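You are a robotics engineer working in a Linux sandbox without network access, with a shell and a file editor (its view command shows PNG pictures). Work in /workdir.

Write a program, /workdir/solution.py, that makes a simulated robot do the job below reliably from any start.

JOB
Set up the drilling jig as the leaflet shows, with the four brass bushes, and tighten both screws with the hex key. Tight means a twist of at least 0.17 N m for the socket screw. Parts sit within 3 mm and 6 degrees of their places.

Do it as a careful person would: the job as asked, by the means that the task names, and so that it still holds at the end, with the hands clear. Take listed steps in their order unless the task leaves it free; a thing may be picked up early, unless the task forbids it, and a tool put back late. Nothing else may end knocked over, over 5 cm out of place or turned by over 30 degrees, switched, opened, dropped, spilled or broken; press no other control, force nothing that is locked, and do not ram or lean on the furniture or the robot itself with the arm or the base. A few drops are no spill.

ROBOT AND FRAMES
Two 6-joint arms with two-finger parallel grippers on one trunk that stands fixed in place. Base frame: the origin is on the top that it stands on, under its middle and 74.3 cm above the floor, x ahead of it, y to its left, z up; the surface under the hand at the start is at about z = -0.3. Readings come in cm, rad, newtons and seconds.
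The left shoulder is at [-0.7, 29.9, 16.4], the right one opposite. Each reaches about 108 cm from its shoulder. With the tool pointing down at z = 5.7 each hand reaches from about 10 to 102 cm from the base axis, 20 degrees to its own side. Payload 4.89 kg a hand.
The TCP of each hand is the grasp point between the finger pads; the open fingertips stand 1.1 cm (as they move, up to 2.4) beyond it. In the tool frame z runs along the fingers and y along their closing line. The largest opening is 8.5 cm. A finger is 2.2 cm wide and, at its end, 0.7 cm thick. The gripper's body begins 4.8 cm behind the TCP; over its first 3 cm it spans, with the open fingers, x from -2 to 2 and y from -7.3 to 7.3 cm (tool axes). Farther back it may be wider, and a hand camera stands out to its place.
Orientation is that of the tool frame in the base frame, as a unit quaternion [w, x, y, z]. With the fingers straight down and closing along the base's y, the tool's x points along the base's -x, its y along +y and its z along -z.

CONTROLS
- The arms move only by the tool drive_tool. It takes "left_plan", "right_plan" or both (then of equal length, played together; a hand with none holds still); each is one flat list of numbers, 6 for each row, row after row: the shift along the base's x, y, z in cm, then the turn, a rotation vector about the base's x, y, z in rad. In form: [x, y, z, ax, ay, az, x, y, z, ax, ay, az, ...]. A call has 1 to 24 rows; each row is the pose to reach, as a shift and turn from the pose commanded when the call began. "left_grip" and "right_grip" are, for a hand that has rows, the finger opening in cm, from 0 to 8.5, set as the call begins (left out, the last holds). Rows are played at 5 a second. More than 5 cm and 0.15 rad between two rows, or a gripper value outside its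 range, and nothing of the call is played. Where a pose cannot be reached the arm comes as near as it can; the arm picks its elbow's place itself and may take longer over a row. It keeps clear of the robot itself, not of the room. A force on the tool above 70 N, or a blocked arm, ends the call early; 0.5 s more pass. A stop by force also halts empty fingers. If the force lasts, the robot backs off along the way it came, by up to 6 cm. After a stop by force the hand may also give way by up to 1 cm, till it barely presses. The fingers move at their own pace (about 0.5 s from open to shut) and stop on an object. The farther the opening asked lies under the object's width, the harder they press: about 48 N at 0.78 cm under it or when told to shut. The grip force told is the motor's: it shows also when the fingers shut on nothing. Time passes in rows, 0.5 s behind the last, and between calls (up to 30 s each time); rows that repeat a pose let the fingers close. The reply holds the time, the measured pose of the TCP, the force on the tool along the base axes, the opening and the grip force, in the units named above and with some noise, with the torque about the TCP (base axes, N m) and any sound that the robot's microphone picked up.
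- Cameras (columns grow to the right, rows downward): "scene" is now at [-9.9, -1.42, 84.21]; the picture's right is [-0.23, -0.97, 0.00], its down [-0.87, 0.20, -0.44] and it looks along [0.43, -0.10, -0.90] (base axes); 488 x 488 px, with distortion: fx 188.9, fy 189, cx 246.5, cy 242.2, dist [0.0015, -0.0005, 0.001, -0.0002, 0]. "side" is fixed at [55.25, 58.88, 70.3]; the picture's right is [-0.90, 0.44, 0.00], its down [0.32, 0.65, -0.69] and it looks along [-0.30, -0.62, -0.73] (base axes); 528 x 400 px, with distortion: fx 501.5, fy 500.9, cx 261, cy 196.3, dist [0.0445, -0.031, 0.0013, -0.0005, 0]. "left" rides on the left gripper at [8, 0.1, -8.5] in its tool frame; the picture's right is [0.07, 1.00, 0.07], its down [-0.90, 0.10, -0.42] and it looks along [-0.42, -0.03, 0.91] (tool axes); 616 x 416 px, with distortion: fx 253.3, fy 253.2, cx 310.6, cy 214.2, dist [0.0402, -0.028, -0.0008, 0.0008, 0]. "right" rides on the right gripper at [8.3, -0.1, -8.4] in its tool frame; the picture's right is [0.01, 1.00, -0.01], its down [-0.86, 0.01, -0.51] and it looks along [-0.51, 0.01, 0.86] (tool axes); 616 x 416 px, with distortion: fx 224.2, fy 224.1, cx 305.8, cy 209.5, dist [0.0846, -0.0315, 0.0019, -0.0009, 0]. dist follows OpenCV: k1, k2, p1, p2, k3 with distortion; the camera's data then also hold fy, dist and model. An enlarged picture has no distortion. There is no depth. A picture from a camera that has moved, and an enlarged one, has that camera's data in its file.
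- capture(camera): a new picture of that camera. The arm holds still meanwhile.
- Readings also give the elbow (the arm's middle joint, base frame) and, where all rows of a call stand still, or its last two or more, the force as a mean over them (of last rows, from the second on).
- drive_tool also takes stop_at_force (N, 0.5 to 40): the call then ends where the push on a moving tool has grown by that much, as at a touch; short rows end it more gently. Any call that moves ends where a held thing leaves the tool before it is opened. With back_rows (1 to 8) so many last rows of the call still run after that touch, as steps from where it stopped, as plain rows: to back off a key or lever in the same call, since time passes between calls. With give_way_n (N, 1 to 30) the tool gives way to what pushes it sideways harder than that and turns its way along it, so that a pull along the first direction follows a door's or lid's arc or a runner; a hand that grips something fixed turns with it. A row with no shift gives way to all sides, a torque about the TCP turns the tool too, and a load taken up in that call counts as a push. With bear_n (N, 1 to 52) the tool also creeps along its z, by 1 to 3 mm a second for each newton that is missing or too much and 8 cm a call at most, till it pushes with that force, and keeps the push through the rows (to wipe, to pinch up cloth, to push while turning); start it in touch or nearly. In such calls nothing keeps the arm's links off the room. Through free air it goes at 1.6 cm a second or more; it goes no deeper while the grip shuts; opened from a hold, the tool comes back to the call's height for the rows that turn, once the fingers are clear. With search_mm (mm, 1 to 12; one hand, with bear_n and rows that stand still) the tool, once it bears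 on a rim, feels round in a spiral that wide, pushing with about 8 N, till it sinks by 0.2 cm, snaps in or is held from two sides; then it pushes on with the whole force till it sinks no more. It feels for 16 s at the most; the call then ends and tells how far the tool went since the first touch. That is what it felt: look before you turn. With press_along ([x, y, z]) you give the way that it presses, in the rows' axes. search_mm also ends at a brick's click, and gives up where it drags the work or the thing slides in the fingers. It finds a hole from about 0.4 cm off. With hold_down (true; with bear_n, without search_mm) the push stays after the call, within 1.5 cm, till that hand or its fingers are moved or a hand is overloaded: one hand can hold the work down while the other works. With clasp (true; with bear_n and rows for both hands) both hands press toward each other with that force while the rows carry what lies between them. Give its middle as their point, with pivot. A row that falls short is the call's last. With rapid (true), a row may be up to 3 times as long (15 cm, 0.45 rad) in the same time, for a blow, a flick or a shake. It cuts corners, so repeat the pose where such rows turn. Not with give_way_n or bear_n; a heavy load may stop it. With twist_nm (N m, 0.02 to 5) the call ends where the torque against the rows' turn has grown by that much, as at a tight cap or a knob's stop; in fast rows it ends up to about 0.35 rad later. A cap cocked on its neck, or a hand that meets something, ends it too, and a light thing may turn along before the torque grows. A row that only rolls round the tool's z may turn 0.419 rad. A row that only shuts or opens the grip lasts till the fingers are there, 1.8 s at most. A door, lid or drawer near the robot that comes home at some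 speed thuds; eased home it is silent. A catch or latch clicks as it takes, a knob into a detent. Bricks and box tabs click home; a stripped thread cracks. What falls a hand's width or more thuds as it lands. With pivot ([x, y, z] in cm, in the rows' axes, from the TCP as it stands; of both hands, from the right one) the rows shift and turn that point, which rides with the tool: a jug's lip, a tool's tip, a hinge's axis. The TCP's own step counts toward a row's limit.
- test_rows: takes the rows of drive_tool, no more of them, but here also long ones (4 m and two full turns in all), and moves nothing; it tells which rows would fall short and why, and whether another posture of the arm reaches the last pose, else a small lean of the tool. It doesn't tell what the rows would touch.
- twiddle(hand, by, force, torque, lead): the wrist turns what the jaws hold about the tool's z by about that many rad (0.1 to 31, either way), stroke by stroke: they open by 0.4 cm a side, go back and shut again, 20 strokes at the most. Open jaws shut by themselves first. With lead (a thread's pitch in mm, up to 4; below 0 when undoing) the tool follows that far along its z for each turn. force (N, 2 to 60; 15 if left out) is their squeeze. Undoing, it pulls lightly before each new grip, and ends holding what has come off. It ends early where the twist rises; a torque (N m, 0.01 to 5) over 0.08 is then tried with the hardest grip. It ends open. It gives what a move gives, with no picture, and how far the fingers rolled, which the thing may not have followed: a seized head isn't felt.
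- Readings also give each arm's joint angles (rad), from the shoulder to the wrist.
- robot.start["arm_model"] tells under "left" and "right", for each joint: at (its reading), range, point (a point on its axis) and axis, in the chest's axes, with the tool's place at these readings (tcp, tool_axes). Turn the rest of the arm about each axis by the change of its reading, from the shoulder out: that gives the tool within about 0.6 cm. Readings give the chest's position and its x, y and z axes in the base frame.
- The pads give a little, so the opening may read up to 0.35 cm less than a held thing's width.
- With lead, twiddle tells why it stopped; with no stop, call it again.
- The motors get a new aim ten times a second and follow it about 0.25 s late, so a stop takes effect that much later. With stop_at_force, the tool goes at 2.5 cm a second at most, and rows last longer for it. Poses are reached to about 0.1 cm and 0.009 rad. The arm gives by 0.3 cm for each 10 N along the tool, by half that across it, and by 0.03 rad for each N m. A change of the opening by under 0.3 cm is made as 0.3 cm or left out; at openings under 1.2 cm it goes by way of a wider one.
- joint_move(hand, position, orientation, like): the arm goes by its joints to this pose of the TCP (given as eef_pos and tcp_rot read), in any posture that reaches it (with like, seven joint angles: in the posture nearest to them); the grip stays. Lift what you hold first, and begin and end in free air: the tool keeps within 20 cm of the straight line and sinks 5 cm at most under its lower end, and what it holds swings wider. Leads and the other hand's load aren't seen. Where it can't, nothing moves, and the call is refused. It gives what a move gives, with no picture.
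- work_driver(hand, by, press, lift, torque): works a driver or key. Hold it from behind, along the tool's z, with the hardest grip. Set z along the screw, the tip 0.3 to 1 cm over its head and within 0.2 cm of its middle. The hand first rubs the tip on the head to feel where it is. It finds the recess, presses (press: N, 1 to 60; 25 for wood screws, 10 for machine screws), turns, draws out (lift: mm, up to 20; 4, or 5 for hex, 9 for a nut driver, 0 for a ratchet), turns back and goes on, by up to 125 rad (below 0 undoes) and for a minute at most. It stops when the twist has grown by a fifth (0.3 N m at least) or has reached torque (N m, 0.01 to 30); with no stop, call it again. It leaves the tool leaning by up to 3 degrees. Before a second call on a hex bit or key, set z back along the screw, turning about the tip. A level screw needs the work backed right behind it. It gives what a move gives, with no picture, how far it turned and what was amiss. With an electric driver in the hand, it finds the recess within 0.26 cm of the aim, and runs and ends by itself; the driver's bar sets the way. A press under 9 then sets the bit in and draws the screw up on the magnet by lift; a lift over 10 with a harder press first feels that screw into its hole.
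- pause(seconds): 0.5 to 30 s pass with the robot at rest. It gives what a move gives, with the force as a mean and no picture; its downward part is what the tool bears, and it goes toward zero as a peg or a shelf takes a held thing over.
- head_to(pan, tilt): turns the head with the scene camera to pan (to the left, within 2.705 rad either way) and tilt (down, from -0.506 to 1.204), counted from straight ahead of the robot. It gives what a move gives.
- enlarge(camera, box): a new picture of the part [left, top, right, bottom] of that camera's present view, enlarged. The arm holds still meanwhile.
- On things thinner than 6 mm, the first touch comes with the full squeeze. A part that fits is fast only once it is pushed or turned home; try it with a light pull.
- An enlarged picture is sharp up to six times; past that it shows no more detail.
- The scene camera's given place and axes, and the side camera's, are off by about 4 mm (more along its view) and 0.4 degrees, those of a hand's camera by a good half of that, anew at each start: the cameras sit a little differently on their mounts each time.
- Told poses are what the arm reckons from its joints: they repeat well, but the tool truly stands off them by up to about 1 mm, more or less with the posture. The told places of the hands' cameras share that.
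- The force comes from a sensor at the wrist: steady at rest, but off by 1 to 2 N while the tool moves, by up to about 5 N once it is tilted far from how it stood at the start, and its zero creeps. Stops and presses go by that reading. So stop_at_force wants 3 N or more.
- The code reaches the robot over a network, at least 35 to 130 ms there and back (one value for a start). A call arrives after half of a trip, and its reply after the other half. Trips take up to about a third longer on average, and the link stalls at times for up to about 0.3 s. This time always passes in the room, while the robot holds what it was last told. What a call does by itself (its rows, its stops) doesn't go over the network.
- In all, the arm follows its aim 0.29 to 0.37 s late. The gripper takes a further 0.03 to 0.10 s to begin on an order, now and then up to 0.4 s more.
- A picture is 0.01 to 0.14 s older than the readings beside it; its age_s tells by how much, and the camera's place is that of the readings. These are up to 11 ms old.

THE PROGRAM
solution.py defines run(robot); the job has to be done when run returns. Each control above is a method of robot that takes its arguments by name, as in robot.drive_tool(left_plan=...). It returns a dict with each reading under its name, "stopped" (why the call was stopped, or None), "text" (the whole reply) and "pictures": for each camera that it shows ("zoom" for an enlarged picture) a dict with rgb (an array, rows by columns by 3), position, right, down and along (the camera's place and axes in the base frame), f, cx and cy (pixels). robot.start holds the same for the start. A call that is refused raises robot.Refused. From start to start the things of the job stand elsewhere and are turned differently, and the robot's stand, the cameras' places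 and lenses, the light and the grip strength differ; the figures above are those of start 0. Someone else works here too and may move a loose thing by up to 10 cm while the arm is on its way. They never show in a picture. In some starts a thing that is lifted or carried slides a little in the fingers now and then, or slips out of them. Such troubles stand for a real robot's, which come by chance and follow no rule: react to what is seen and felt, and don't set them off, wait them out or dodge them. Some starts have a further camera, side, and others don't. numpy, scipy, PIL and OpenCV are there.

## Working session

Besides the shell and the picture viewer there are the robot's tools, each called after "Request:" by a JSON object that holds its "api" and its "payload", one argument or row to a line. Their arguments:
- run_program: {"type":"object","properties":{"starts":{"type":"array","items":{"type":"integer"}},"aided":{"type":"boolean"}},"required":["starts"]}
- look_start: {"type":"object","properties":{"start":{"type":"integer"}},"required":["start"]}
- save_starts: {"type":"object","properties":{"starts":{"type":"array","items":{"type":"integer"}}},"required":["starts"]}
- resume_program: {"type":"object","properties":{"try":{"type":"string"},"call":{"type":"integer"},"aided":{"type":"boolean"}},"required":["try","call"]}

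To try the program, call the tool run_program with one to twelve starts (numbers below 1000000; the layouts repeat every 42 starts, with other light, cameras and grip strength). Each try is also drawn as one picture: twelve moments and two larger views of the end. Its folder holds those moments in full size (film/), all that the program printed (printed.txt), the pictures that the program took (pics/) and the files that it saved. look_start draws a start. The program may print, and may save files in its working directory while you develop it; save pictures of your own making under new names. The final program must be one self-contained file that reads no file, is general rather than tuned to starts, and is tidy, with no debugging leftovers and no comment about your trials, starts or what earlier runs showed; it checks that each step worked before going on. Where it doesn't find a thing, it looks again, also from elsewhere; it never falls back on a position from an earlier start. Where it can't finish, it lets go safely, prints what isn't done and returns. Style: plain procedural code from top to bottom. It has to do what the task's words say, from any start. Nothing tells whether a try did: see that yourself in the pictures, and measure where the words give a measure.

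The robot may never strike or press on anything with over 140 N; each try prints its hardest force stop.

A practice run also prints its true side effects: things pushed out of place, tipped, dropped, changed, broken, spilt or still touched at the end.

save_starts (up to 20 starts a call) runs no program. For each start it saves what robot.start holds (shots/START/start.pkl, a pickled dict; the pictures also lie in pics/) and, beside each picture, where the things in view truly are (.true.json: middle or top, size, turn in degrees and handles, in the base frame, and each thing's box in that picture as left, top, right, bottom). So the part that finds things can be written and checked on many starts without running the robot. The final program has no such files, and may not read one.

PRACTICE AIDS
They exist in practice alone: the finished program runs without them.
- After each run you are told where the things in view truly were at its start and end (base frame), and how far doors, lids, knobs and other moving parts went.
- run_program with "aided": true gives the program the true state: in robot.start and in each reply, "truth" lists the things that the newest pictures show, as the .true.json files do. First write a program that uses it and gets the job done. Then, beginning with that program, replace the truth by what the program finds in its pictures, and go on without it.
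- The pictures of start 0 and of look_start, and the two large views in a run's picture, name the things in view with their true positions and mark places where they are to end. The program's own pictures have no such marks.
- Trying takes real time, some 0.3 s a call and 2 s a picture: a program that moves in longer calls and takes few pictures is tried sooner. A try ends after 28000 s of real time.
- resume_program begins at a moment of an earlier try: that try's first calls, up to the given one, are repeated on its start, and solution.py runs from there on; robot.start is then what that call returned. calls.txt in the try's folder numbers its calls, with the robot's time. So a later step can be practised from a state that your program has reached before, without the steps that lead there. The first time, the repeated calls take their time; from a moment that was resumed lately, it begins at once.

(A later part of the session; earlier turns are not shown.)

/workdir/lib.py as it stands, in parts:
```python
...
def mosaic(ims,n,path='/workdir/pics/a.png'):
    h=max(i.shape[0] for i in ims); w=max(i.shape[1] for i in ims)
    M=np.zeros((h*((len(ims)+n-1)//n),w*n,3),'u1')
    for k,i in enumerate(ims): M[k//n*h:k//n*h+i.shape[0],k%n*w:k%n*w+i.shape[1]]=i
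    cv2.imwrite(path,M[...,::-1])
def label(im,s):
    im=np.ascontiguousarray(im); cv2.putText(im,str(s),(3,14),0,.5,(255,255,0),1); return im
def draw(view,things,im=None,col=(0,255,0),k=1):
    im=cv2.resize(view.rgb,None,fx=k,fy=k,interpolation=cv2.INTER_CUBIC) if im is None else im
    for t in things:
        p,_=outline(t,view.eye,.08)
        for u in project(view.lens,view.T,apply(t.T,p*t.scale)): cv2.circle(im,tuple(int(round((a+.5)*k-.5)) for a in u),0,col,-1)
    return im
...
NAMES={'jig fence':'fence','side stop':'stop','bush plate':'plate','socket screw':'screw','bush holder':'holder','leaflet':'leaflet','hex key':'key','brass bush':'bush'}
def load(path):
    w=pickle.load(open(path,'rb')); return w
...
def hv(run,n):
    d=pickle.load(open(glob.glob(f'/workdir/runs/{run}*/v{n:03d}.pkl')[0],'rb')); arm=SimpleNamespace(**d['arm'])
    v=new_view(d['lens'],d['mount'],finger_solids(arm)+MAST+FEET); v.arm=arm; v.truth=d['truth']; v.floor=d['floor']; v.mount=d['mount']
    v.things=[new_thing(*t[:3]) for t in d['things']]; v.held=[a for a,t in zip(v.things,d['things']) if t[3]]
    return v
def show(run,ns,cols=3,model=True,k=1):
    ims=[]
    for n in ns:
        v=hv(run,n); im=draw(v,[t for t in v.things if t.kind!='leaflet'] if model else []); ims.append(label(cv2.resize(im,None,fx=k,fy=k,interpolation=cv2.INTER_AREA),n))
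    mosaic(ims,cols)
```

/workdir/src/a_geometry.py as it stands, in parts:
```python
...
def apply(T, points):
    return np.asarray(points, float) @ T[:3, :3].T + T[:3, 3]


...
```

```bash
cd /workdir; ls runs | tail -8; grep -n "work_driver" runs/024_start*/log.txt | cut -c1-420
```

```text
021_start3
022_start0
023_start0
023_start1
023_start3
024_start0
024_start1
024_start3
runs/024_start0/log.txt:133:[293]   * work_driver {'hand': 'left', 'by': 40, 'press': 10, 'lift': 5, 'torque': 0.3} t 466.0  {'turned': 2.793} [33.65, -7.81, 15.69] F [-0.2, -0.6, -0.5] M [0.08, -0.02, 0.0] 1.96
runs/024_start0/log.txt:134:[295]   * work_driver {'hand': 'left', 'by': 40, 'press': 10, 'lift': 5, 'torque': 0.3} t 522.5 the twist has grown {'turned': 14.818} [33.71, -7.76, 14.7] F [1.2, -1.8, 1.0] M [0.16, 0.06, -0.35] 1.96
runs/024_start0/log.txt:141:[312]   * work_driver {'hand': 'left', 'by': 40, 'press': 10, 'lift': 5, 'torque': 0.3} t 600.2 the bit has found no recess {'turned': 0.0} [33.56, -12.18, 15.54] F [0.4, -1.0, 1.0] M [0.1, 0.05, 0.0] 1.96
runs/024_start1/log.txt:142:[305]   * work_driver {'hand': 'left', 'by': 40, 'press': 10, 'lift': 5, 'torque': 0.3} t 476.9 the bit has found no recess {'turned': 0.0} [35.73, 5.34, 14.84] F [-0.3, 0.1, 0.1] M [-0.04, -0.05, 0.02] 1.87
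runs/024_start1/log.txt:149:[320]   * work_driver {'hand': 'left', 'by': 40, 'press': 10, 'lift': 5, 'torque': 0.3} t 551.0 the bit has found no recess {'turned': 1.414} [35.09, 0.98, 14.62] F [-0.6, -0.1, 0.7] M [0.03, 0.01, 0.0] 1.9
runs/024_start3/log.txt:174:[348]   * work_driver {'hand': 'right', 'by': 40, 'press': 10, 'lift': 5, 'torque': 0.3} t 550.7 the bit has found no recess {'turned': 0.0} [36.71, 11.2, 16.8] F [0.5, -0.1, 1.3] M [0.04, 0.03, 0.01] 2.11
runs/024_start3/log.txt:181:[363]   * work_driver {'hand': 'right', 'by': 40, 'press': 10, 'lift': 5, 'torque': 0.3} t 621.9  {'turned': 1.065} [37.18, 5.97, 17.44] F [-0.2, -0.6, -0.6] M [0.1, 0.03, -0.04] 2.11
runs/024_start3/log.txt:182:[365]   * work_driver {'hand': 'right', 'by': 40, 'press': 10, 'lift': 5, 'torque': 0.3} t 648.1 the bit has found no recess {'turned': 4.747} [38.26, 6.24, 16.21] F [0.4, -0.5, -0.1] M [0.05, 0.07, 0.0] 2.11
```

```bash
cd /workdir && sed -n '/^\[33[0-9]\]/,$p' runs/024_start1/log.txt | grep -v colour | cut -c1-220 | tail -90; ls runs/024_start1 | tr '\n' ' '; ls runs/024_start1/film
```

```text
[332] measure_grip  left  -> <key [ 22.86 -10.84   9.31] yaw -51.6 tilt 0.3 m0.66 s0.57>
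[332]    off [ 0.06 -0.01 -4.11 -0.33  0.02  0.13] <holder [ 20.2  -16.7    1.35] yaw -51.5 tilt 0.0 m0.94 s0.07>
[335]    gap -0.15548160811573197
[335]    gap end -0.15548160811573197
[339]    confirm <key [ 22.88 -10.78   5.2 ] yaw -52.2 tilt 0.0 m0.75 s1.00> [-0.04  0.08  0.    0.    0.   -0.01]
[339] put  left seat(holder,[ 22.92 -10.85   5.19]) -> None
[339]   grasp <bush [ 12.47 -15.48   3.32] yaw -51.5 tilt 0.0 m0.88 s0.71> plan(left 0.40 0.83 zin[ 0.  0. -1.])
[344]     inspect <bush [ 12.42 -15.45   3.31] yaw -51.5 tilt 0.0 m0.74 s0.75>
[350] measure_grip  left -> <bush [ 12.54 -15.61   8.15] yaw -51.5 tilt 2.4 m0.61 s0.66>
[350] pick  <bush [ 12.54 -15.61   8.15] yaw -51.5 tilt 2.4 m0.88 s0.71> [seat(plate,[32.59  6.19  3.81])] -> left
[353] measure_grip  left -> <bush [32.63  6.15  8.94] yaw -20.3 tilt 0.2 m0.58 s0.67>
[356] measure_grip  left  -> <bush [32.63  6.16  6.45] yaw -20.3 tilt 1.9 m0.56 s0.66>
[356]    off [ 0.01  0.03 -2.72 -0.77 -1.71 -0.  ] <plate [34.    3.22  3.1 ] yaw -95.4 tilt 0.0 m0.94 s0.37>
[359] measure_grip  left  -> <bush [32.61  6.14  5.2 ] yaw -20.4 tilt 1.5 m0.70 s0.63>
[359]    off [-0.01  0.04 -1.47  0.56  1.38  0.  ] <plate [33.97  3.2   3.1 ] yaw -95.4 tilt 0.0 m0.96 s0.33>
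[362] measure_grip  left  -> <bush [32.48  6.21  5.58] yaw -20.4 tilt 0.5 m0.68 s0.64>
[362]    off [ 0.15 -0.03 -1.86 -0.24 -0.39  0.  ] <plate [33.99  3.2   3.09] yaw -95.4 tilt 0.0 m0.97 s0.32>
[365] measure_grip  left  -> <bush [32.47  6.24  5.48] yaw -20.4 tilt 1.6 m0.81 s0.64>
[365]    off [ 0.17 -0.06 -1.76  0.7   1.45  0.  ] <plate [34.   3.2  3.1] yaw -95.4 tilt 0.0 m0.93 s0.32>
[368]   * drive_tool {'stop_at_force': 6} t 599.5 stopped in row 9 (left hand): touch {} [32.84, 6.08, 6.45] F [0.0, -0.5, 0.7] M [0.04, 0.03, 0.04] 1.5
[368]    gap 0.28232482168710593
[369]   * drive_tool {'bear_n': 12, 'search_mm': 3, 'press_along': [0, 0, -1]} t 605.7 stopped in row 5 (left hand): it sank and bears again, or is held from two sides {'the left tool went since the first touch': [-0.24,
[370]   * drive_tool {'stop_at_force': 10} t 607.1 stopped in row 4 (left hand): touch {} [32.59, 6.05, 6.4] F [0.2, -0.3, 0.8] M [0.03, 0.0, 0.04] 1.5
[370]    gap end 0.22533394265731266
[374]    confirm <bush [32.64  6.1   3.71] yaw -95.4 tilt 0.0 m0.67 s0.75> [ 0.01 -0.07 -0.01  0.    0.    0.  ]
[374] put  left seat(plate,[32.63  6.18  3.72]) -> None
[374] install  bush seat(plate,[32.63  6.18  3.72]) -> <bush [32.64  6.1   3.71] yaw -95.4 tilt 0.0 m0.88 s0.71>
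[374]   grasp <bush [ 14.79 -18.47   3.33] yaw -51.5 tilt 0.0 m0.81 s0.69> plan(left 0.41 0.83 zin[ 0.  0. -1.])
[381]     inspect <bush [ 14.83 -18.48   3.31] yaw -51.5 tilt 0.0 m0.73 s0.75>
[387] measure_grip  left -> <bush [ 14.88 -18.47   8.5 ] yaw -51.5 tilt 2.2 m0.67 s0.66>
[387] pick  <bush [ 14.88 -18.47   8.5 ] yaw -51.5 tilt 2.2 m0.81 s0.69> [seat(plate,[32.11  0.53  3.72])] -> left
[390] measure_grip  left -> <bush [32.05  0.41  8.51] yaw 24.7 tilt 0.4 m0.66 s0.64>
[393] measure_grip  left  -> <bush [32.08  0.5   6.32] yaw 24.6 tilt 0.2 m0.69 s0.64>
[393]    off [ 0.02 -0.01 -2.59 -0.2   0.14  0.  ] <plate [33.99  3.16  3.11] yaw -95.3 tilt 0.0 m0.90 s0.17>
[396] measure_grip  left  -> <bush [32.08  0.48  5.22] yaw 24.6 tilt 0.4 m0.69 s0.65>
[396]    off [ 0.03 -0.01 -1.49 -0.3   0.18  0.  ] <plate [34.    3.14  3.11] yaw -95.2 tilt 0.0 m0.88 s0.14>
[399]   * drive_tool {'stop_at_force': 6} t 643.8 stopped in row 6 (left hand): touch {} [32.21, 0.56, 7.39] F [-0.5, -0.3, 0.8] M [0.0, -0.02, 0.03] 1.5
[399]    gap 0.7212490189425935
[400]   * drive_tool {'bear_n': 12, 'search_mm': 3, 'press_along': [0, 0, -1]} t 648.0 stopped in row 5 (left hand): it sank and bears again, or is held from two sides {'the left tool went since the first touch': [-0.29,
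[401]    gap -0.3283206639461067
[401]    gap end -0.3283206639461067
[405]    confirm <bush [32.13  0.59  3.68] yaw -95.2 tilt 0.0 m0.67 s0.76> [ 0.02  0.13 -0.05  0.    0.    0.  ]
[405] put  left seat(plate,[32.11  0.46  3.73]) -> None
[405] install  bush seat(plate,[32.11  0.46  3.73]) -> <bush [32.13  0.59  3.68] yaw -95.2 tilt 0.0 m0.81 s0.69>
[405]   grasp <bush [ 17.24 -21.44   3.32] yaw -51.5 tilt 0.0 m0.79 s0.68> plan(left 0.41 0.84 zin[ 0.  0. -1.])
[410]     inspect <bush [ 17.23 -21.45   3.31] yaw -51.5 tilt 0.0 m0.75 s0.74>
[416] measure_grip  left -> <bush [ 17.44 -21.4    8.15] yaw -51.5 tilt 2.6 m0.63 s0.66>
[416] pick  <bush [ 17.44 -21.4    8.15] yaw -51.5 tilt 2.6 m0.79 s0.68> [seat(plate,[32.87  8.69  3.73])] -> left
[419] measure_grip  left -> <bush [32.81  8.71  8.81] yaw 9.9 tilt 0.1 m0.68 s0.70>
[422] measure_grip  left  -> <bush [32.81  8.7   6.32] yaw 9.7 tilt 0.3 m0.65 s0.68>
[422]    off [ 0.09  0.15 -2.59  0.23 -0.11 -0.  ] <plate [34.02  3.29  3.1 ] yaw -95.4 tilt 0.0 m0.92 s0.12>
[425] measure_grip  left  -> <bush [32.9   8.83  5.2 ] yaw 9.7 tilt 0.4 m0.67 s0.65>
[425]    off [ 0.    0.02 -1.48  0.36 -0.2  -0.  ] <plate [34.02  3.3   3.09] yaw -95.4 tilt 0.0 m0.94 s0.10>
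[428]   * drive_tool {'stop_at_force': 6} t 683.6 stopped in row 7 (left hand): touch {} [32.88, 8.71, 7.36] F [0.6, -0.2, 0.4] M [0.01, 0.08, 0.03] 1.53
[428]    gap 0.641721714108666
[429]   * drive_tool {'bear_n': 12, 'search_mm': 3, 'press_along': [0, 0, -1]} t 688.4 stopped in row 5 (left hand): it sank and bears again, or is held from two sides {'the left tool went since the first touch': [-0.07,
[430]    gap -0.4087872471913765
[430]    gap end -0.4087872471913765
[434]    confirm <bush [32.92  8.77  3.68] yaw -95.4 tilt 0.0 m0.81 s0.76> [ 0.01 -0.08 -0.04  0.    0.    0.  ]
[434] put  left seat(plate,[32.9   8.85  3.72]) -> None
[434] install  bush seat(plate,[32.9   8.85  3.72]) -> <bush [32.92  8.77  3.68] yaw -95.4 tilt 0.0 m0.79 s0.68>
[434]   grasp <bush [ 19.62 -24.5    3.33] yaw -51.5 tilt 0.0 m0.87 s0.66> plan(left 0.41 0.84 zin[ 0.  0. -1.])
[439]     inspect <bush [ 19.62 -24.46   3.3 ] yaw -51.5 tilt 0.0 m0.69 s0.74>
[445] measure_grip  left -> <bush [ 19.61 -24.37   8.71] yaw -51.5 tilt 2.9 m0.70 s0.63>
[445] pick  <bush [ 19.61 -24.37   8.71] yaw -51.5 tilt 2.9 m0.87 s0.66> [seat(plate,[31.89 -1.96  3.72])] -> left
[450] measure_grip  left -> <bush [31.89 -1.89  8.78] yaw 129.6 tilt 0.4 m0.66 s0.64>
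[453] measure_grip  left  -> <bush [31.89 -1.95  6.3 ] yaw 129.6 tilt 0.4 m0.74 s0.64>
[453]    off [ 0.01 -0.03 -2.58 -0.21 -0.29  0.  ] <plate [34.02  3.28  3.09] yaw -95.3 tilt 0.0 m0.89 s0.27>
[456] measure_grip  left  -> <bush [31.82 -1.95  5.21] yaw 129.6 tilt 0.0 m0.67 s0.63>
[456]    off [ 0.04 -0.04 -1.48  0.    0.    0.  ] <plate [34.    3.27  3.1 ] yaw -95.4 tilt 0.0 m0.89 s0.25>
[459]   * drive_tool {'stop_at_force': 6} t 727.6 stopped in row 9 (left hand): touch {} [31.85, -1.9, 6.35] F [-0.1, -0.2, 0.4] M [-0.01, 0.03, 0.03] 1.53
[459]    gap 0.18996963683686507
[459]    gap end 0.18996963683686507
[463]    confirm <bush [31.94 -1.98  3.7 ] yaw -95.4 tilt 0.0 m0.74 s0.76> [ 0.08  0.   -0.03  0.    0.    0.  ]
[463] put  left seat(plate,[31.87 -1.98  3.73]) -> None
[463] install  bush seat(plate,[31.87 -1.98  3.73]) -> <bush [31.94 -1.98  3.7 ] yaw -95.4 tilt 0.0 m0.87 s0.66>
calls.txt film film.png log.txt pics printed.txt solution.py v020.pkl v023.pkl v026.pkl v033.pkl v036.pkl v039.pkl v042.pkl v045.pkl v048.pkl v049.pkl v058.pkl v061.pkl v064.pkl v067.pkl v070.pkl v075.pkl v078.pkl v081.pkl v087.pkl v088.pkl v094.pkl v099.pkl v102.pkl v105.pkl v112.pkl v118.pkl v119.pkl v125.pkl v128.pkl v131.pkl v134.pkl v141.pkl v145.pkl v146.pkl v155.pkl v159.pkl v160.pkl v166.pkl v169.pkl v172.pkl v175.pkl v182.pkl v185.pkl v186.pkl v190.pkl v191.pkl v198.pkl v212.pkl v213.pkl v220.pkl v225.pkl v228.pkl v231.pkl v238.pkl v241.pkl v242.pkl v246.pkl v247.pkl v254.pkl v257.pkl v260.pkl v263.pkl v266.pkl v269.pkl v276.pkl v286.pkl v287.pkl v293.pkl v296.pkl v299.pkl v302.pkl v306.pkl v311.pkl v314.pkl v317.pkl v321.pkl v326.pkl v329.pkl v332.pkl v339.pkl v343.pkl v344.pkl v350.pkl v353.pkl v356.pkl v359.pkl v362.pkl v365.pkl v374.pkl v380.pkl v381.pkl v387.pkl v390.pkl v393.pkl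 v396.pkl v405.pkl v409.pkl v410.pkl v416.pkl v419.pkl v422.pkl v425.pkl v434.pkl v438.pkl v439.pkl v445.pkl v450.pkl v453.pkl v456.pkl v463.pkl w182.pkl w276.pkl w304.pkl w319.pkl w339.pkl 00_0s.png
01_31s.png
02_64s.png
03_90s.png
04_116s.png
05_148s.png
06_197s.png
07_248s.png
08_310s.png
09_386s.png
10_613s.png
11_731s.png
```

```bash
cd /workdir && python3 -c "
from lib import *
show('024_start1',[374,390,393,405,419,422,434,450,463],3,False,0.8)"
```

```text
(no output)
```

View /workdir/pics/a.png

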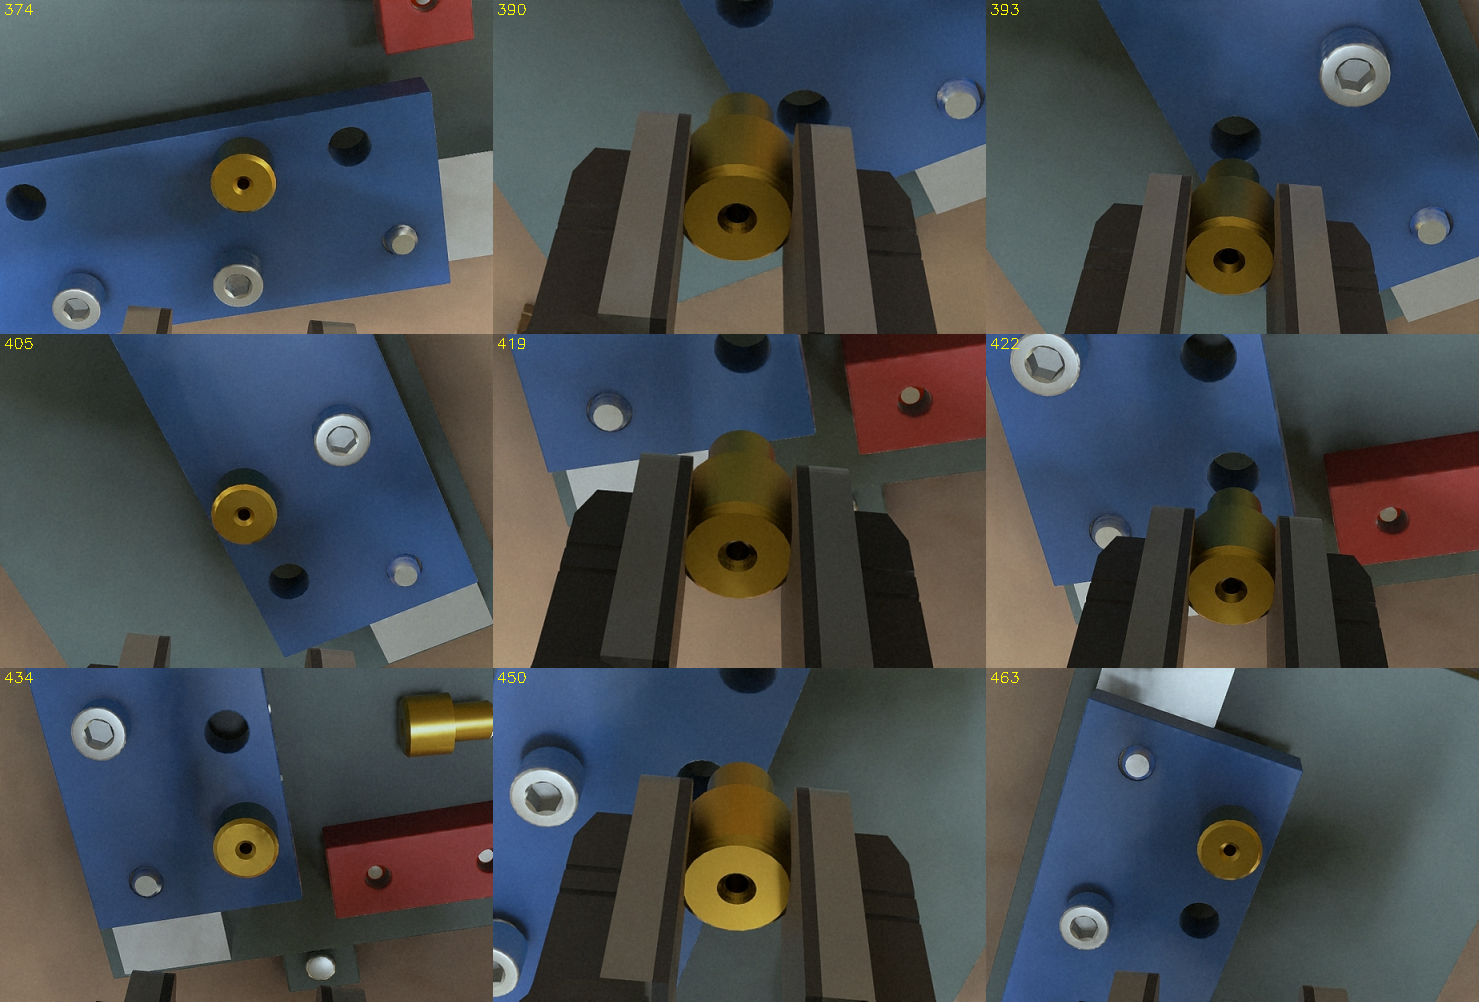

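View /workdir/runs/024_start1/film.png

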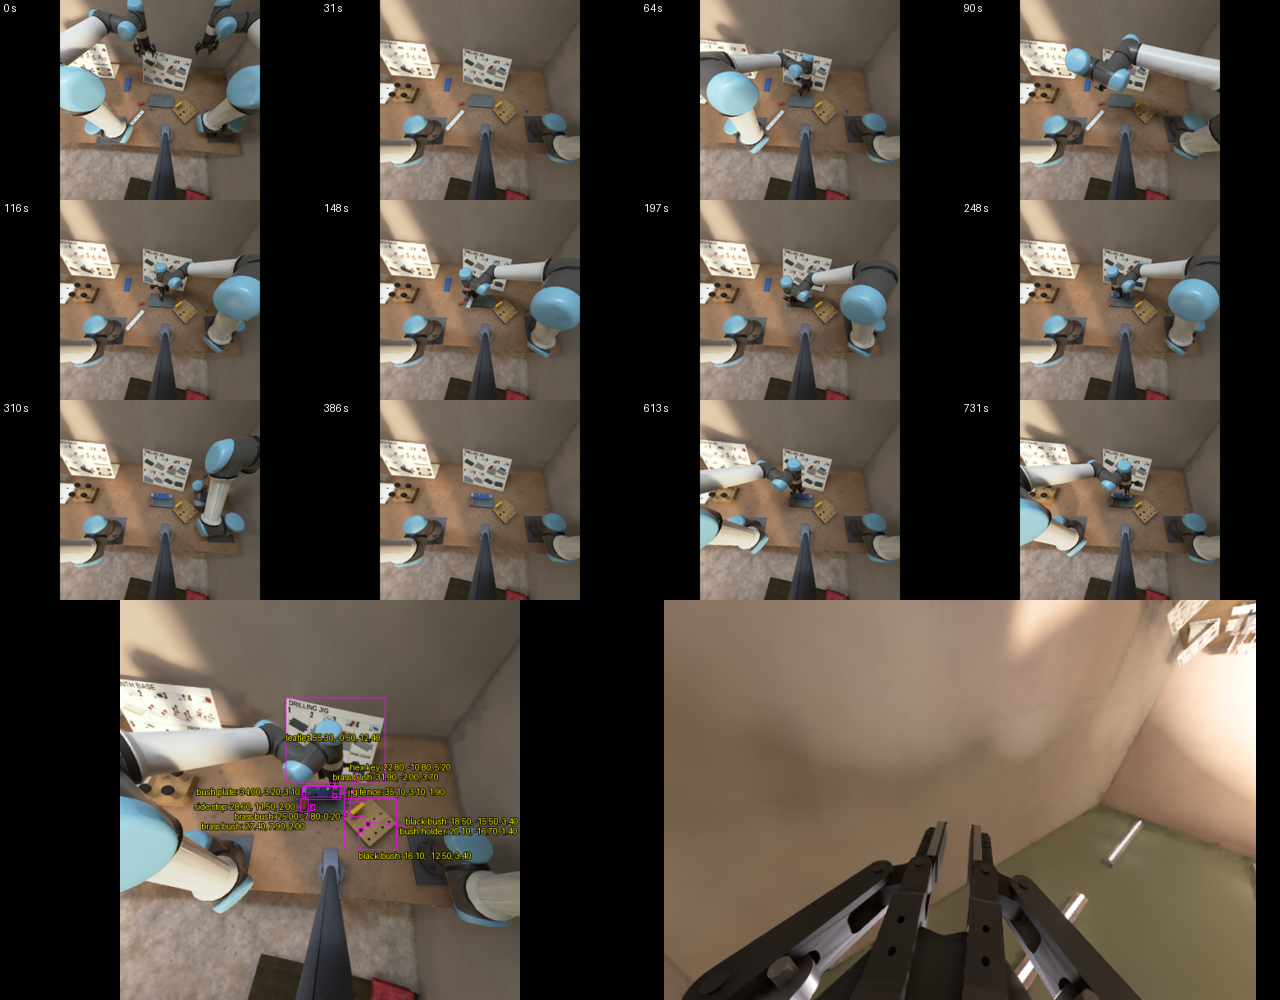

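```bash
cd /workdir && sed -n '370,452p' runs/024_start1/calls.txt | cut -c1-200; python3 -c "
from lib import *
ims=[label(hv('024_start1',n).rgb.copy(),n) for n in (380,409,438)]
im=cv2.imread('runs/024_start1/film/10_613s.png')[...,::-1]; print(im.shape)
h,w=im.shape[:2]
ims.append(cv2.resize(im[int(h*.35):int(h*.65),int(w*.3):int(w*.75)],(616,416),interpolation=cv2.INTER_CUBIC))
mosaic(ims,2)"
```

```text
370 607.1 s drive_tool
371 608.6 s drive_tool
372 608.7 s test_rows
373 610.5 s drive_tool
374 610.6 s enlarge
375 613.3 s drive_tool
376 613.5 s test_rows
377 619.0 s drive_tool
378 619.1 s test_rows
379 620.9 s drive_tool
380 621.0 s capture
381 621.2 s enlarge
382 621.5 s test_rows
383 623.0 s drive_tool
384 626.3 s drive_tool
385 627.8 s drive_tool
386 630.8 s drive_tool
387 630.9 s enlarge
388 631.7 s test_rows
389 635.6 s drive_tool
390 635.8 s enlarge
391 636.4 s test_rows
392 637.8 s drive_tool
393 637.9 s enlarge
394 638.6 s test_rows
395 639.7 s drive_tool
396 639.9 s enlarge
397 640.6 s test_rows
398 641.9 s drive_tool
399 643.8 s drive_tool
400 648.0 s drive_tool
401 649.0 s drive_tool
402 650.5 s drive_tool
403 650.6 s test_rows
404 652.4 s drive_tool
405 652.5 s enlarge
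406 655.1 s drive_tool
407 655.3 s test_rows
408 660.5 s drive_tool
409 660.6 s capture
410 660.8 s enlarge
411 661.0 s test_rows
412 662.5 s drive_tool
413 665.6 s drive_tool
414 667.2 s drive_tool
415 670.1 s drive_tool
416 670.2 s enlarge
417 671.0 s test_rows
418 675.4 s drive_tool
419 675.5 s enlarge
420 676.2 s test_rows
421 677.5 s drive_tool
422 677.7 s enlarge
423 678.4 s test_rows
424 679.6 s drive_tool
425 679.7 s enlarge
426 680.5 s test_rows
427 681.6 s drive_tool
428 683.6 s drive_tool
429 688.4 s drive_tool
430 689.3 s drive_tool
431 690.8 s drive_tool
432 691.0 s test_rows
433 692.7 s drive_tool
434 692.8 s enlarge
435 695.4 s drive_tool
436 695.5 s test_rows
437 700.9 s drive_tool
438 701.0 s capture
439 701.2 s enlarge
440 701.4 s test_rows
441 703.0 s drive_tool
442 706.2 s drive_tool
443 707.8 s drive_tool
444 710.7 s drive_tool
445 710.8 s enlarge
446 711.6 s test_rows
447 717.1 s drive_tool
448 717.2 s test_rows
449 719.2 s drive_tool
450 719.3 s enlarge
451 720.0 s test_rows
452 721.3 s drive_tool
(400, 640, 3)
```

View /workdir/pics/a.png

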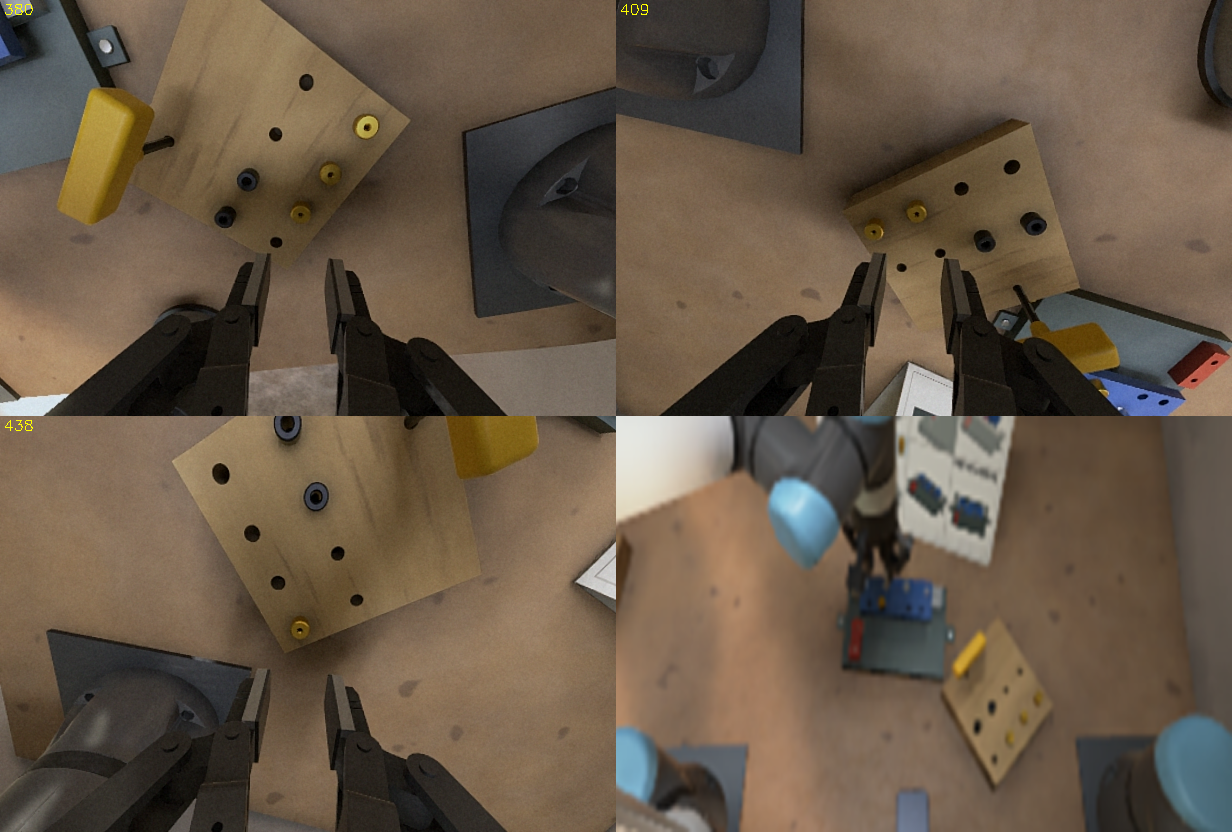

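```bash
cd /workdir && cat > solution.py <<'E'
def run(robot):
    r=robot.capture(camera='scene')
    r2=robot.capture(camera='left')
    print([(t['name'],t['centre']) for t in r['truth']+r2['truth'] if 'brass' in t['name']])
E
```

```text
(no output)
```

Request:
{"api": "resume_program", "payload": {
  "try": "024_start1",
  "call": 396,
  "aided": true
}}

```text
start 1: the program ran to its end; ended at 640 s after 2 calls; force stops 0; side effects: jig bush1 is still touched; picture: runs/025_start1/film.png
truly, at the start (base frame, cm): jig fence middle [13.5, 24.7, 0.1], turned 143.0 degrees; side stop middle [28.2, 21.1, 0.2], turned 18.0 degrees; bush plate middle [48.9, 36.3, 0.0], turned -1.0 degrees; brass bush middle [12.4, -15.5, 3.4], turned -160.0 degrees; brass bush middle [14.8, -18.5, 3.4], turned 14.0 degrees; brass bush middle [17.2, -21.5, 3.4], turned -75.0 degrees; brass bush middle [19.6, -24.5, 3.4], turned -145.0 degrees; socket screw middle [22.7, 12.0, -0.1], turned 26.0 degrees; socket screw middle [20.9, -36.0, -0.1], turned -108.0 degrees; leaflet middle [55.3, -0.5, 12.4], turned -107.0 degrees; hex key middle [22.8, -10.8, 5.2], turned -51.0 degrees
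truly, at the end (base frame, cm): jig fence middle [35.1, 3.1, 1.9], turned -95.0 degrees; side stop middle [28.6, 11.4, 2.0], turned -95.0 degrees; bush plate middle [34.0, 3.2, 3.1], turned -95.0 degrees; brass bush middle [32.6, 6.1, 3.7], turned -128.0 degrees; brass bush middle [32.1, 0.7, 5.5], turned 100.0 degrees; brass bush middle [17.2, -21.5, 3.4], turned -75.0 degrees; brass bush middle [19.6, -24.5, 3.4], turned -145.0 degrees; socket screw middle [35.3, 5.2, 2.7], turned 178.0 degrees; socket screw middle [34.9, 1.0, 2.7], turned 108.0 degrees; hex key middle [22.8, -10.8, 5.2], turned -52.0 degrees; black bush middle [16.1, -12.5, 3.4], turned -51.0 degrees; black bush middle [18.5, -15.5, 3.4], turned -51.0 degrees; bush holder middle [20.1, -16.7, 1.4], turned -51.0 degrees; leaflet middle [55.3, -0.5, 12.4], turned -107.0 degrees
[('brass bush', [32.2, 0.7, 5.5]), ('brass bush', [17.2, -21.5, 3.4]), ('brass bush', [19.6, -24.5, 3.4]), ('brass bush', [32.6, 6.1, 3.7]), ('brass bush', [32.2, 0.7, 5.5]), ('brass bush', [17.2, -21.5, 3.4]), ('brass bush', [19.6, -24.5, 3.4])]
```

Request:
{"api": "resume_program", "payload": {
  "try": "024_start1",
  "call": 405,
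  "aided": true
}}

```text
start 1: the program ran to its end; ended at 653 s after 2 calls; force stops 0; side effects: none; picture: runs/026_start1/film.png
truly, at the start (base frame, cm): jig fence middle [13.5, 24.7, 0.1], turned 143.0 degrees; side stop middle [28.2, 21.1, 0.2], turned 18.0 degrees; bush plate middle [48.9, 36.3, 0.0], turned -1.0 degrees; brass bush middle [12.4, -15.5, 3.4], turned -160.0 degrees; brass bush middle [14.8, -18.5, 3.4], turned 14.0 degrees; brass bush middle [17.2, -21.5, 3.4], turned -75.0 degrees; brass bush middle [19.6, -24.5, 3.4], turned -145.0 degrees; socket screw middle [22.7, 12.0, -0.1], turned 26.0 degrees; socket screw middle [20.9, -36.0, -0.1], turned -108.0 degrees; leaflet middle [55.3, -0.5, 12.4], turned -107.0 degrees; hex key middle [22.8, -10.8, 5.2], turned -51.0 degrees
truly, at the end (base frame, cm): jig fence middle [35.1, 3.1, 1.9], turned -95.0 degrees; side stop middle [28.6, 11.4, 2.0], turned -95.0 degrees; bush plate middle [34.0, 3.2, 3.1], turned -95.0 degrees; brass bush middle [25.0, -7.8, 0.2], turned 175.0 degrees; brass bush middle [32.1, 0.6, 3.7], turned 100.0 degrees; brass bush middle [17.2, -21.5, 3.4], turned -75.0 degrees; brass bush middle [19.6, -24.5, 3.4], turned -145.0 degrees; socket screw middle [35.3, 5.2, 2.7], turned 178.0 degrees; socket screw middle [34.9, 1.0, 2.7], turned 108.0 degrees; hex key middle [22.8, -10.8, 5.2], turned -52.0 degrees; black bush middle [16.1, -12.5, 3.4], turned -51.0 degrees; black bush middle [18.5, -15.5, 3.4], turned -51.0 degrees; leaflet middle [55.3, -0.5, 12.4], turned -107.0 degrees; bush holder middle [20.1, -16.7, 1.4], turned -51.0 degrees
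[('brass bush', [25.0, -7.8, 0.2]), ('brass bush', [32.1, 0.6, 3.7]), ('brass bush', [17.2, -21.5, 3.4]), ('brass bush', [19.6, -24.5, 3.4]), ('brass bush', [25.0, -7.8, 0.2]), ('brass bush', [32.1, 0.6, 3.7]), ('brass bush', [17.2, -21.5, 3.4]), ('brass bush', [19.6, -24.5, 3.4])]
```

Request:
{"api": "resume_program", "payload": {
  "try": "024_start1",
  "call": 400,
  "aided": true
}}

```text
start 1: the program ran to its end; ended at 648 s after 2 calls; force stops 0; side effects: jig bush1 is still touched; picture: runs/027_start1/film.png
truly, at the start (base frame, cm): jig fence middle [13.5, 24.7, 0.1], turned 143.0 degrees; side stop middle [28.2, 21.1, 0.2], turned 18.0 degrees; bush plate middle [48.9, 36.3, 0.0], turned -1.0 degrees; brass bush middle [12.4, -15.5, 3.4], turned -160.0 degrees; brass bush middle [14.8, -18.5, 3.4], turned 14.0 degrees; brass bush middle [17.2, -21.5, 3.4], turned -75.0 degrees; brass bush middle [19.6, -24.5, 3.4], turned -145.0 degrees; socket screw middle [22.7, 12.0, -0.1], turned 26.0 degrees; socket screw middle [20.9, -36.0, -0.1], turned -108.0 degrees; leaflet middle [55.3, -0.5, 12.4], turned -107.0 degrees; hex key middle [22.8, -10.8, 5.2], turned -51.0 degrees
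truly, at the end (base frame, cm): jig fence middle [35.1, 3.1, 1.9], turned -95.0 degrees; side stop middle [28.6, 11.4, 2.0], turned -95.0 degrees; bush plate middle [33.9, 3.2, 3.1], turned -95.0 degrees; brass bush middle [29.1, 0.1, 2.0], turned -85.0 degrees; brass bush middle [32.0, 0.6, 3.7], turned 100.0 degrees; brass bush middle [17.2, -21.5, 3.4], turned -75.0 degrees; brass bush middle [19.6, -24.5, 3.4], turned -145.0 degrees; socket screw middle [35.3, 5.2, 2.7], turned 178.0 degrees; socket screw middle [34.9, 1.0, 2.7], turned 108.0 degrees; hex key middle [22.8, -10.8, 5.2], turned -52.0 degrees; black bush middle [16.1, -12.5, 3.4], turned -51.0 degrees; black bush middle [18.5, -15.5, 3.4], turned -51.0 degrees; bush holder middle [20.1, -16.7, 1.4], turned -51.0 degrees; leaflet middle [55.3, -0.5, 12.4], turned -107.0 degrees
[('brass bush', [28.9, 2.5, 2.0]), ('brass bush', [32.0, 0.6, 3.7]), ('brass bush', [17.2, -21.5, 3.4]), ('brass bush', [19.6, -24.5, 3.4]), ('brass bush', [29.1, 0.7, 2.0]), ('brass bush', [32.0, 0.6, 3.7]), ('brass bush', [17.2, -21.5, 3.4]), ('brass bush', [19.6, -24.5, 3.4])]
```

```bash
cd /workdir && cat > t.py <<'E'
from lib import *
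for run in sys.argv[1:]:
  for f in sorted(glob.glob(f'runs/{run}/v*.pkl')):
    d=pickle.load(open(f,'rb')); A=d['arm']['T']
    for k,T,s,h in d['things']:
        if not h: continue
        c=[np.array(t['centre']) for t in d['truth'] if NAMES.get(t['name'])==k]
        if not c: continue
        c=min(c,key=lambda c:norm(c-T[:3,3]))
        print(run[-6:],f[-7:-4],k,'est',apply(inv(A),T[:3,3]),'err',(T[:3,3]-c)@A[:3,:3],end=' | ' if k=='bush' else '\n') if k in('bush','key','screw') else None
        if k=='bush': print()
E
python3 t.py 024_start0 024_start1 024_start3 | awk 'NR%2==0' | cut -c1-100; python3 -c "
import pickle;d=pickle.load(open('/workdir/runs/024_start1/v396.pkl','rb'));print(d['truth'])"
```

```text
start0 172 screw est [0.59 0.06 3.17] err [ 0.15  0.02 -0.33]
start0 178 screw est [0.5  0.06 3.33] err [-0.08  0.11 -0.09]
start0 236 screw est [1.7  0.01 1.86] err [ 0.07  0.06 -0.08]
start0 257 screw est [0.59 0.02 3.23] err [ 0.12  0.08 -0.17]
start0 263 screw est [ 0.53 -0.02  3.3 ] err [-0.01  0.08 -0.1 ]
start0 284 key est [-0.03  0.01  4.79] err [ 0.   -0.04 -0.01]
start0 290 key est [-0.12  0.02  4.99] err [-0.14 -0.    0.25]
start0 296 key est [-0.12  0.02  5.  ] err [-0.08  0.01  0.3 ]
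start0 306 key est [-0.16  0.02  5.02] err [-0.17 -0.06  0.26]
start0 313 key est [-0.19  0.01  5.  ] err [-0.17  0.05  0.26]
start0 321 key est [-0.17 -0.    5.04] err [-0.14 -0.01  0.28]
start0 344 bush est [-0.02  0.03  2.74] err [0.08 0.13 0.02] | 
start0 350 bush est [-0.35  0.01  3.21] err [-0.31 -0.05  0.49] | 
start0 356 bush est [-0.23  0.01  3.09] err [-0.12  0.02  0.42] | 
start0 379 bush est [ 0.02 -0.    2.78] err [0.04 0.06 0.09] | 
start0 385 bush est [0.08 0.02 2.5 ] err [ 0.08  0.04 -0.25] | 
start0 408 bush est [ 0.02 -0.02  2.69] err [ 0.03 -0.04  0.03] | 
start0 414 bush est [-0.2  -0.    2.96] err [-0.16  0.06  0.32] | 
start0 420 bush est [-0.19  0.01  3.15] err [-0.16  0.04  0.49] | 
start0 441 bush est [ 0.07 -0.02  2.87] err [ 0.11 -0.03  0.01] | 
start0 447 bush est [0.02 0.01 2.75] err [-0.01  0.07 -0.07] | 
start1 198 screw est [ 1.37 -0.01  2.41] err [-0.   -0.03  0.03]
start1 225 screw est [ 0.42 -0.01  3.43] err [-0.12 -0.15  0.06]
start1 231 screw est [0.44 0.16 3.35] err [-0.17  0.05 -0.  ]
start1 257 screw est [0.18 0.05 3.34] err [-0.1   0.09 -0.06]
start1 263 screw est [0.26 0.04 3.33] err [-0.09 -0.05 -0.1 ]
start1 269 screw est [0.28 0.05 3.26] err [-0.03 -0.01 -0.16]
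start1 296 key est [ 0.03 -0.01  4.76] err [ 0.03 -0.02  0.12]
start1 302 key est [-0.04  0.01  4.86] err [-0.08  0.09  0.19]
start1 311 key est [-0.03 -0.    4.86] err [-0.14 -0.02  0.19]
start1 317 key est [-0.04  0.02  4.85] err [-0.08  0.04  0.14]
start1 326 key est [-0.    0.01  4.9 ] err [-0.03  0.01 -0.72]
start1 332 key est [-0.1   0.05  6.  ] err [-0.18  0.13  0.32]
start1 353 bush est [-0.2   0.03  2.98] err [-0.21  0.06  0.26] | 
start1 359 bush est [-0.24  0.03  2.91] err [-0.26  0.04  0.25] | 
start1 365 bush est [-0.05  0.02  2.67] err [-0.1   0.03  0.04] | 
start1 390 bush est [-0.01 -0.02  2.6 ] err [-0.04  0.03 -0.02] | 
start1 396 bush est [-0.19  0.01  2.91] err [-0.26  0.01  0.25] | 
start1 419 bush est [-0.17 -0.    2.97] err [-0.21  0.    0.37] | 
start1 425 bush est [-0.2  -0.01  2.98] err [-0.26 -0.03  0.27] | 
start1 450 bush est [ 0.04 -0.01  2.43] err [ 0.05 -0.08 -0.2 ] | 
start1 456 bush est [-0.01 -0.03  2.44] err [ 0.05 -0.05 -0.2 ] | 
start3 251 screw est [0.93 0.06 3.13] err [0.09 0.08 0.03]
start3 257 screw est [0.6  0.01 3.49] err [-0.24  0.05  0.39]
start3 285 screw est [ 1.85 -0.    1.92] err [-0.02 -0.03  0.06]
start3 310 screw est [0.62 0.01 3.54] err [-0.2   0.07  0.31]
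start3 316 screw est [ 0.49 -0.01  3.64] err [-0.33  0.02  0.39]
start3 339 key est [0.39 0.04 5.7 ] err [ 0.72 -0.    0.58]
start3 345 key est [-0.62  0.04  5.56] err [-0.29  0.07  0.43]
start3 354 key est [-0.57  0.05  5.58] err [-0.22  0.11  0.42]
start3 360 key est [-0.82  0.04  5.52] err [-0.46  0.09  0.39]
start3 366 key est [-0.83  0.05  5.52] err [-0.48  0.06  0.41]
start3 374 key est [-0.26  0.03  5.24] err [0.08 0.1  0.14]
start3 380 key est [-0.96  0.02  5.52] err [-0.62  0.1   0.45]
[{'name': 'jig fence', 'centre': [35.1, 3.1, 1.9], 'size': [19.2, 3.1, 1.3], 'yaw': -95.0, 'tilt': 0, 'foot_top_z': [1.2, 2.5]}, {'name': 'side stop', 'centre': [28.6, 11.4, 2.0], 'size': [2.1, 5.4, 1.5], 'yaw': -95.0, 'tilt': 0, 'foot_top_z': [1.2, 2.7]}, {'name': 'bush plate', 'centre': [34.0, 3.2, 3.1], 'size': [15.0, 5.4, 1.2], 'yaw': -95.0, 'tilt': 0, 'foot_top_z': [2.5, 3.7]}, {'name': 'brass bush', 'centre': [32.6, 6.1, 3.7], 'size': [1.5, 1.5, 2.2], 'yaw': -128.0, 'tilt': 0, 'foot_top_z': [2.6, 4.8]}, {'name': 'brass bush', 'centre': [32.2, 0.7, 5.5], 'size': [1.5, 1.5, 2.2], 'yaw': 100.0, 'tilt': 3, 'foot_top_z': [4.4, 6.7]}, {'name': 'brass bush', 'centre': [17.2, -21.5, 3.4], 'size': [1.5, 1.5, 2.2], 'yaw': -75.0, 'tilt': 0, 'foot_top_z': [2.3, 4.5]}, {'name': 'brass bush', 'centre': [19.6, -24.5, 3.4], 'size': [1.5, 1.5, 2.2], 'yaw': -145.0, 'tilt': 0, 'foot_top_z': [2.3, 4.5]}, {'name': 'socket screw', 'centre': [35.3, 5.2, 2.7], 'size': [1.3, 1.3, 4.0], 'yaw': 178.0, 'tilt': 0, 'foot_top_z': [0.7, 4.8]}, {'name': 'socket screw', 'centre': [34.9, 1.0, 2.7], 'size': [1.3, 1.3, 4.0], 'yaw': 108.0, 'tilt': 0, 'foot_top_z': [0.7, 4.7]}, {'name': 'hex key', 'centre': [22.8, -10.8, 5.2], 'size': [6.9, 1.9, 10.8], 'yaw': -52.0, 'tilt': 0, 'foot_top_z': [-0.2, 10.6]}, {'name':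 'black bush', 'centre': [16.1, -12.5, 3.4], 'size': [1.5, 1.5, 2.2], 'yaw': -51.0, 'tilt': 0, 'foot_top_z': [2.3, 4.5]}, {'name': 'black bush', 'centre': [18.5, -15.5, 3.4], 'size': [1.5, 1.5, 2.2], 'yaw': -51.0, 'tilt': 0, 'foot_top_z': [2.3, 4.5]}, {'name': 'bush holder', 'centre': [20.1, -16.7, 1.4], 'size': [15.4, 15.4, 3.8], 'yaw': -51.0, 'tilt': 0, 'foot_top_z': [-0.5, 3.3]}, {'name': 'leaflet', 'centre': [55.3, -0.5, 12.4], 'size': [40.8, 18.7, 25.8], 'yaw': -107.0, 'tilt': 0, 'foot_top_z': [-0.5, 25.3]}]
```

```bash
cd /workdir && sed -n '/^\[27[0-9]\]/,/^\[32[0-9]\]/p' runs/024_start0/log.txt | cut -c1-170 | grep -v "off \[" ; python3 -c "
from lib import *
ims=[]
for n in (274,275,281,290,294,296):
    try: v=hv('024_start0',n)
    except: continue
    ims.append(label(draw(v,[t for t in v.things if t.kind in('key','screw')]),n))
v=hv('024_start0',350); ims.append(draw(v,v.held))
mosaic(ims,3)"
```

```text
[270]    confirm <screw [ 33.4  -12.16   3.17] yaw -93.3 tilt 0.0 m0.84 s0.50> [ 0.   -0.02 -0.02  0.    0.    0.  ]
[270] put  left seat(plate,[ 33.4  -12.15   3.18]) -> None
[270] install  screw seat(plate,[ 33.4  -12.15   3.18]) -> <screw [ 33.4  -12.16   3.17] yaw -93.3 tilt 0.0 m0.62 s1.00>
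[270]   grasp <key [ 33.27 -31.11   5.69] yaw -91.1 tilt 0.0> plan(left 0.24 0.24 zin[ 0.  0. -1.])
[275]     inspect <key [ 33.24 -31.     5.65] yaw -90.6 tilt 0.0 m0.72 s1.00>
[281] measure_grip  left -> <key [ 33.21 -30.97  13.27] yaw -90.6 tilt 0.2 m0.62 s0.63>
[281] pick  <key [ 33.21 -30.97  13.27] yaw -90.6 tilt 0.2> [seat(screw,[33.72 -7.93 10.61]) seat(screw,[ 33.4  -12.16  10.5 ])] -> left
[284] measure_grip  left -> <key [33.74 -7.84 15.  ] yaw -93.5 tilt 0.4 m0.60 s0.63>
[287] measure_grip  left  -> <key [33.71 -7.88 12.38] yaw -93.8 tilt 0.1 m0.64 s0.55>
[290] measure_grip  left  -> <key [33.71 -7.86 11.44] yaw -93.8 tilt 0.1 m0.60 s0.56>
[292] tip in tool [-0.17  0.03 10.55] [0.82 0.24 1.78 2.03 1.56 2.33]
[293]   * work_driver {'hand': 'left', 'by': 40, 'press': 10, 'lift': 5, 'torque': 0.3} t 466.0  {'turned': 2.793} [33.65, -7.81, 15.69] F [-0.2, -0.6, -0.5] M [0.08, -0.
[295]   * work_driver {'hand': 'left', 'by': 40, 'press': 10, 'lift': 5, 'torque': 0.3} t 522.5 the twist has grown {'turned': 14.818} [33.71, -7.76, 14.7] F [1.2, -1.8, 
[303] measure_grip  left -> <key [ 33.34 -12.08  14.91] yaw -92.6 tilt 0.2 m0.72 s0.63>
[306] measure_grip  left  -> <key [ 33.35 -12.13  12.44] yaw -91.9 tilt 0.4 m0.66 s0.55>
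[309] measure_grip  left  -> <key [ 33.45 -12.23  11.28] yaw -91.5 tilt 0.1 m0.63 s0.56>
[311] tip in tool [-0.24  0.03 10.55] [0.88 0.33 1.67 2.   1.57 2.44]
[312]   * work_driver {'hand': 'left', 'by': 40, 'press': 10, 'lift': 5, 'torque': 0.3} t 600.2 the bit has found no recess {'turned': 0.0} [33.56, -12.18, 15.54] F [0.4,
[318] measure_grip  left -> <key [ 33.31 -31.04  13.24] yaw -90.9 tilt 0.5 m0.76 s0.62>
[321] measure_grip  left  -> <key [ 33.28 -30.97  10.83] yaw -91.0 tilt 0.3 m0.62 s0.55>
```

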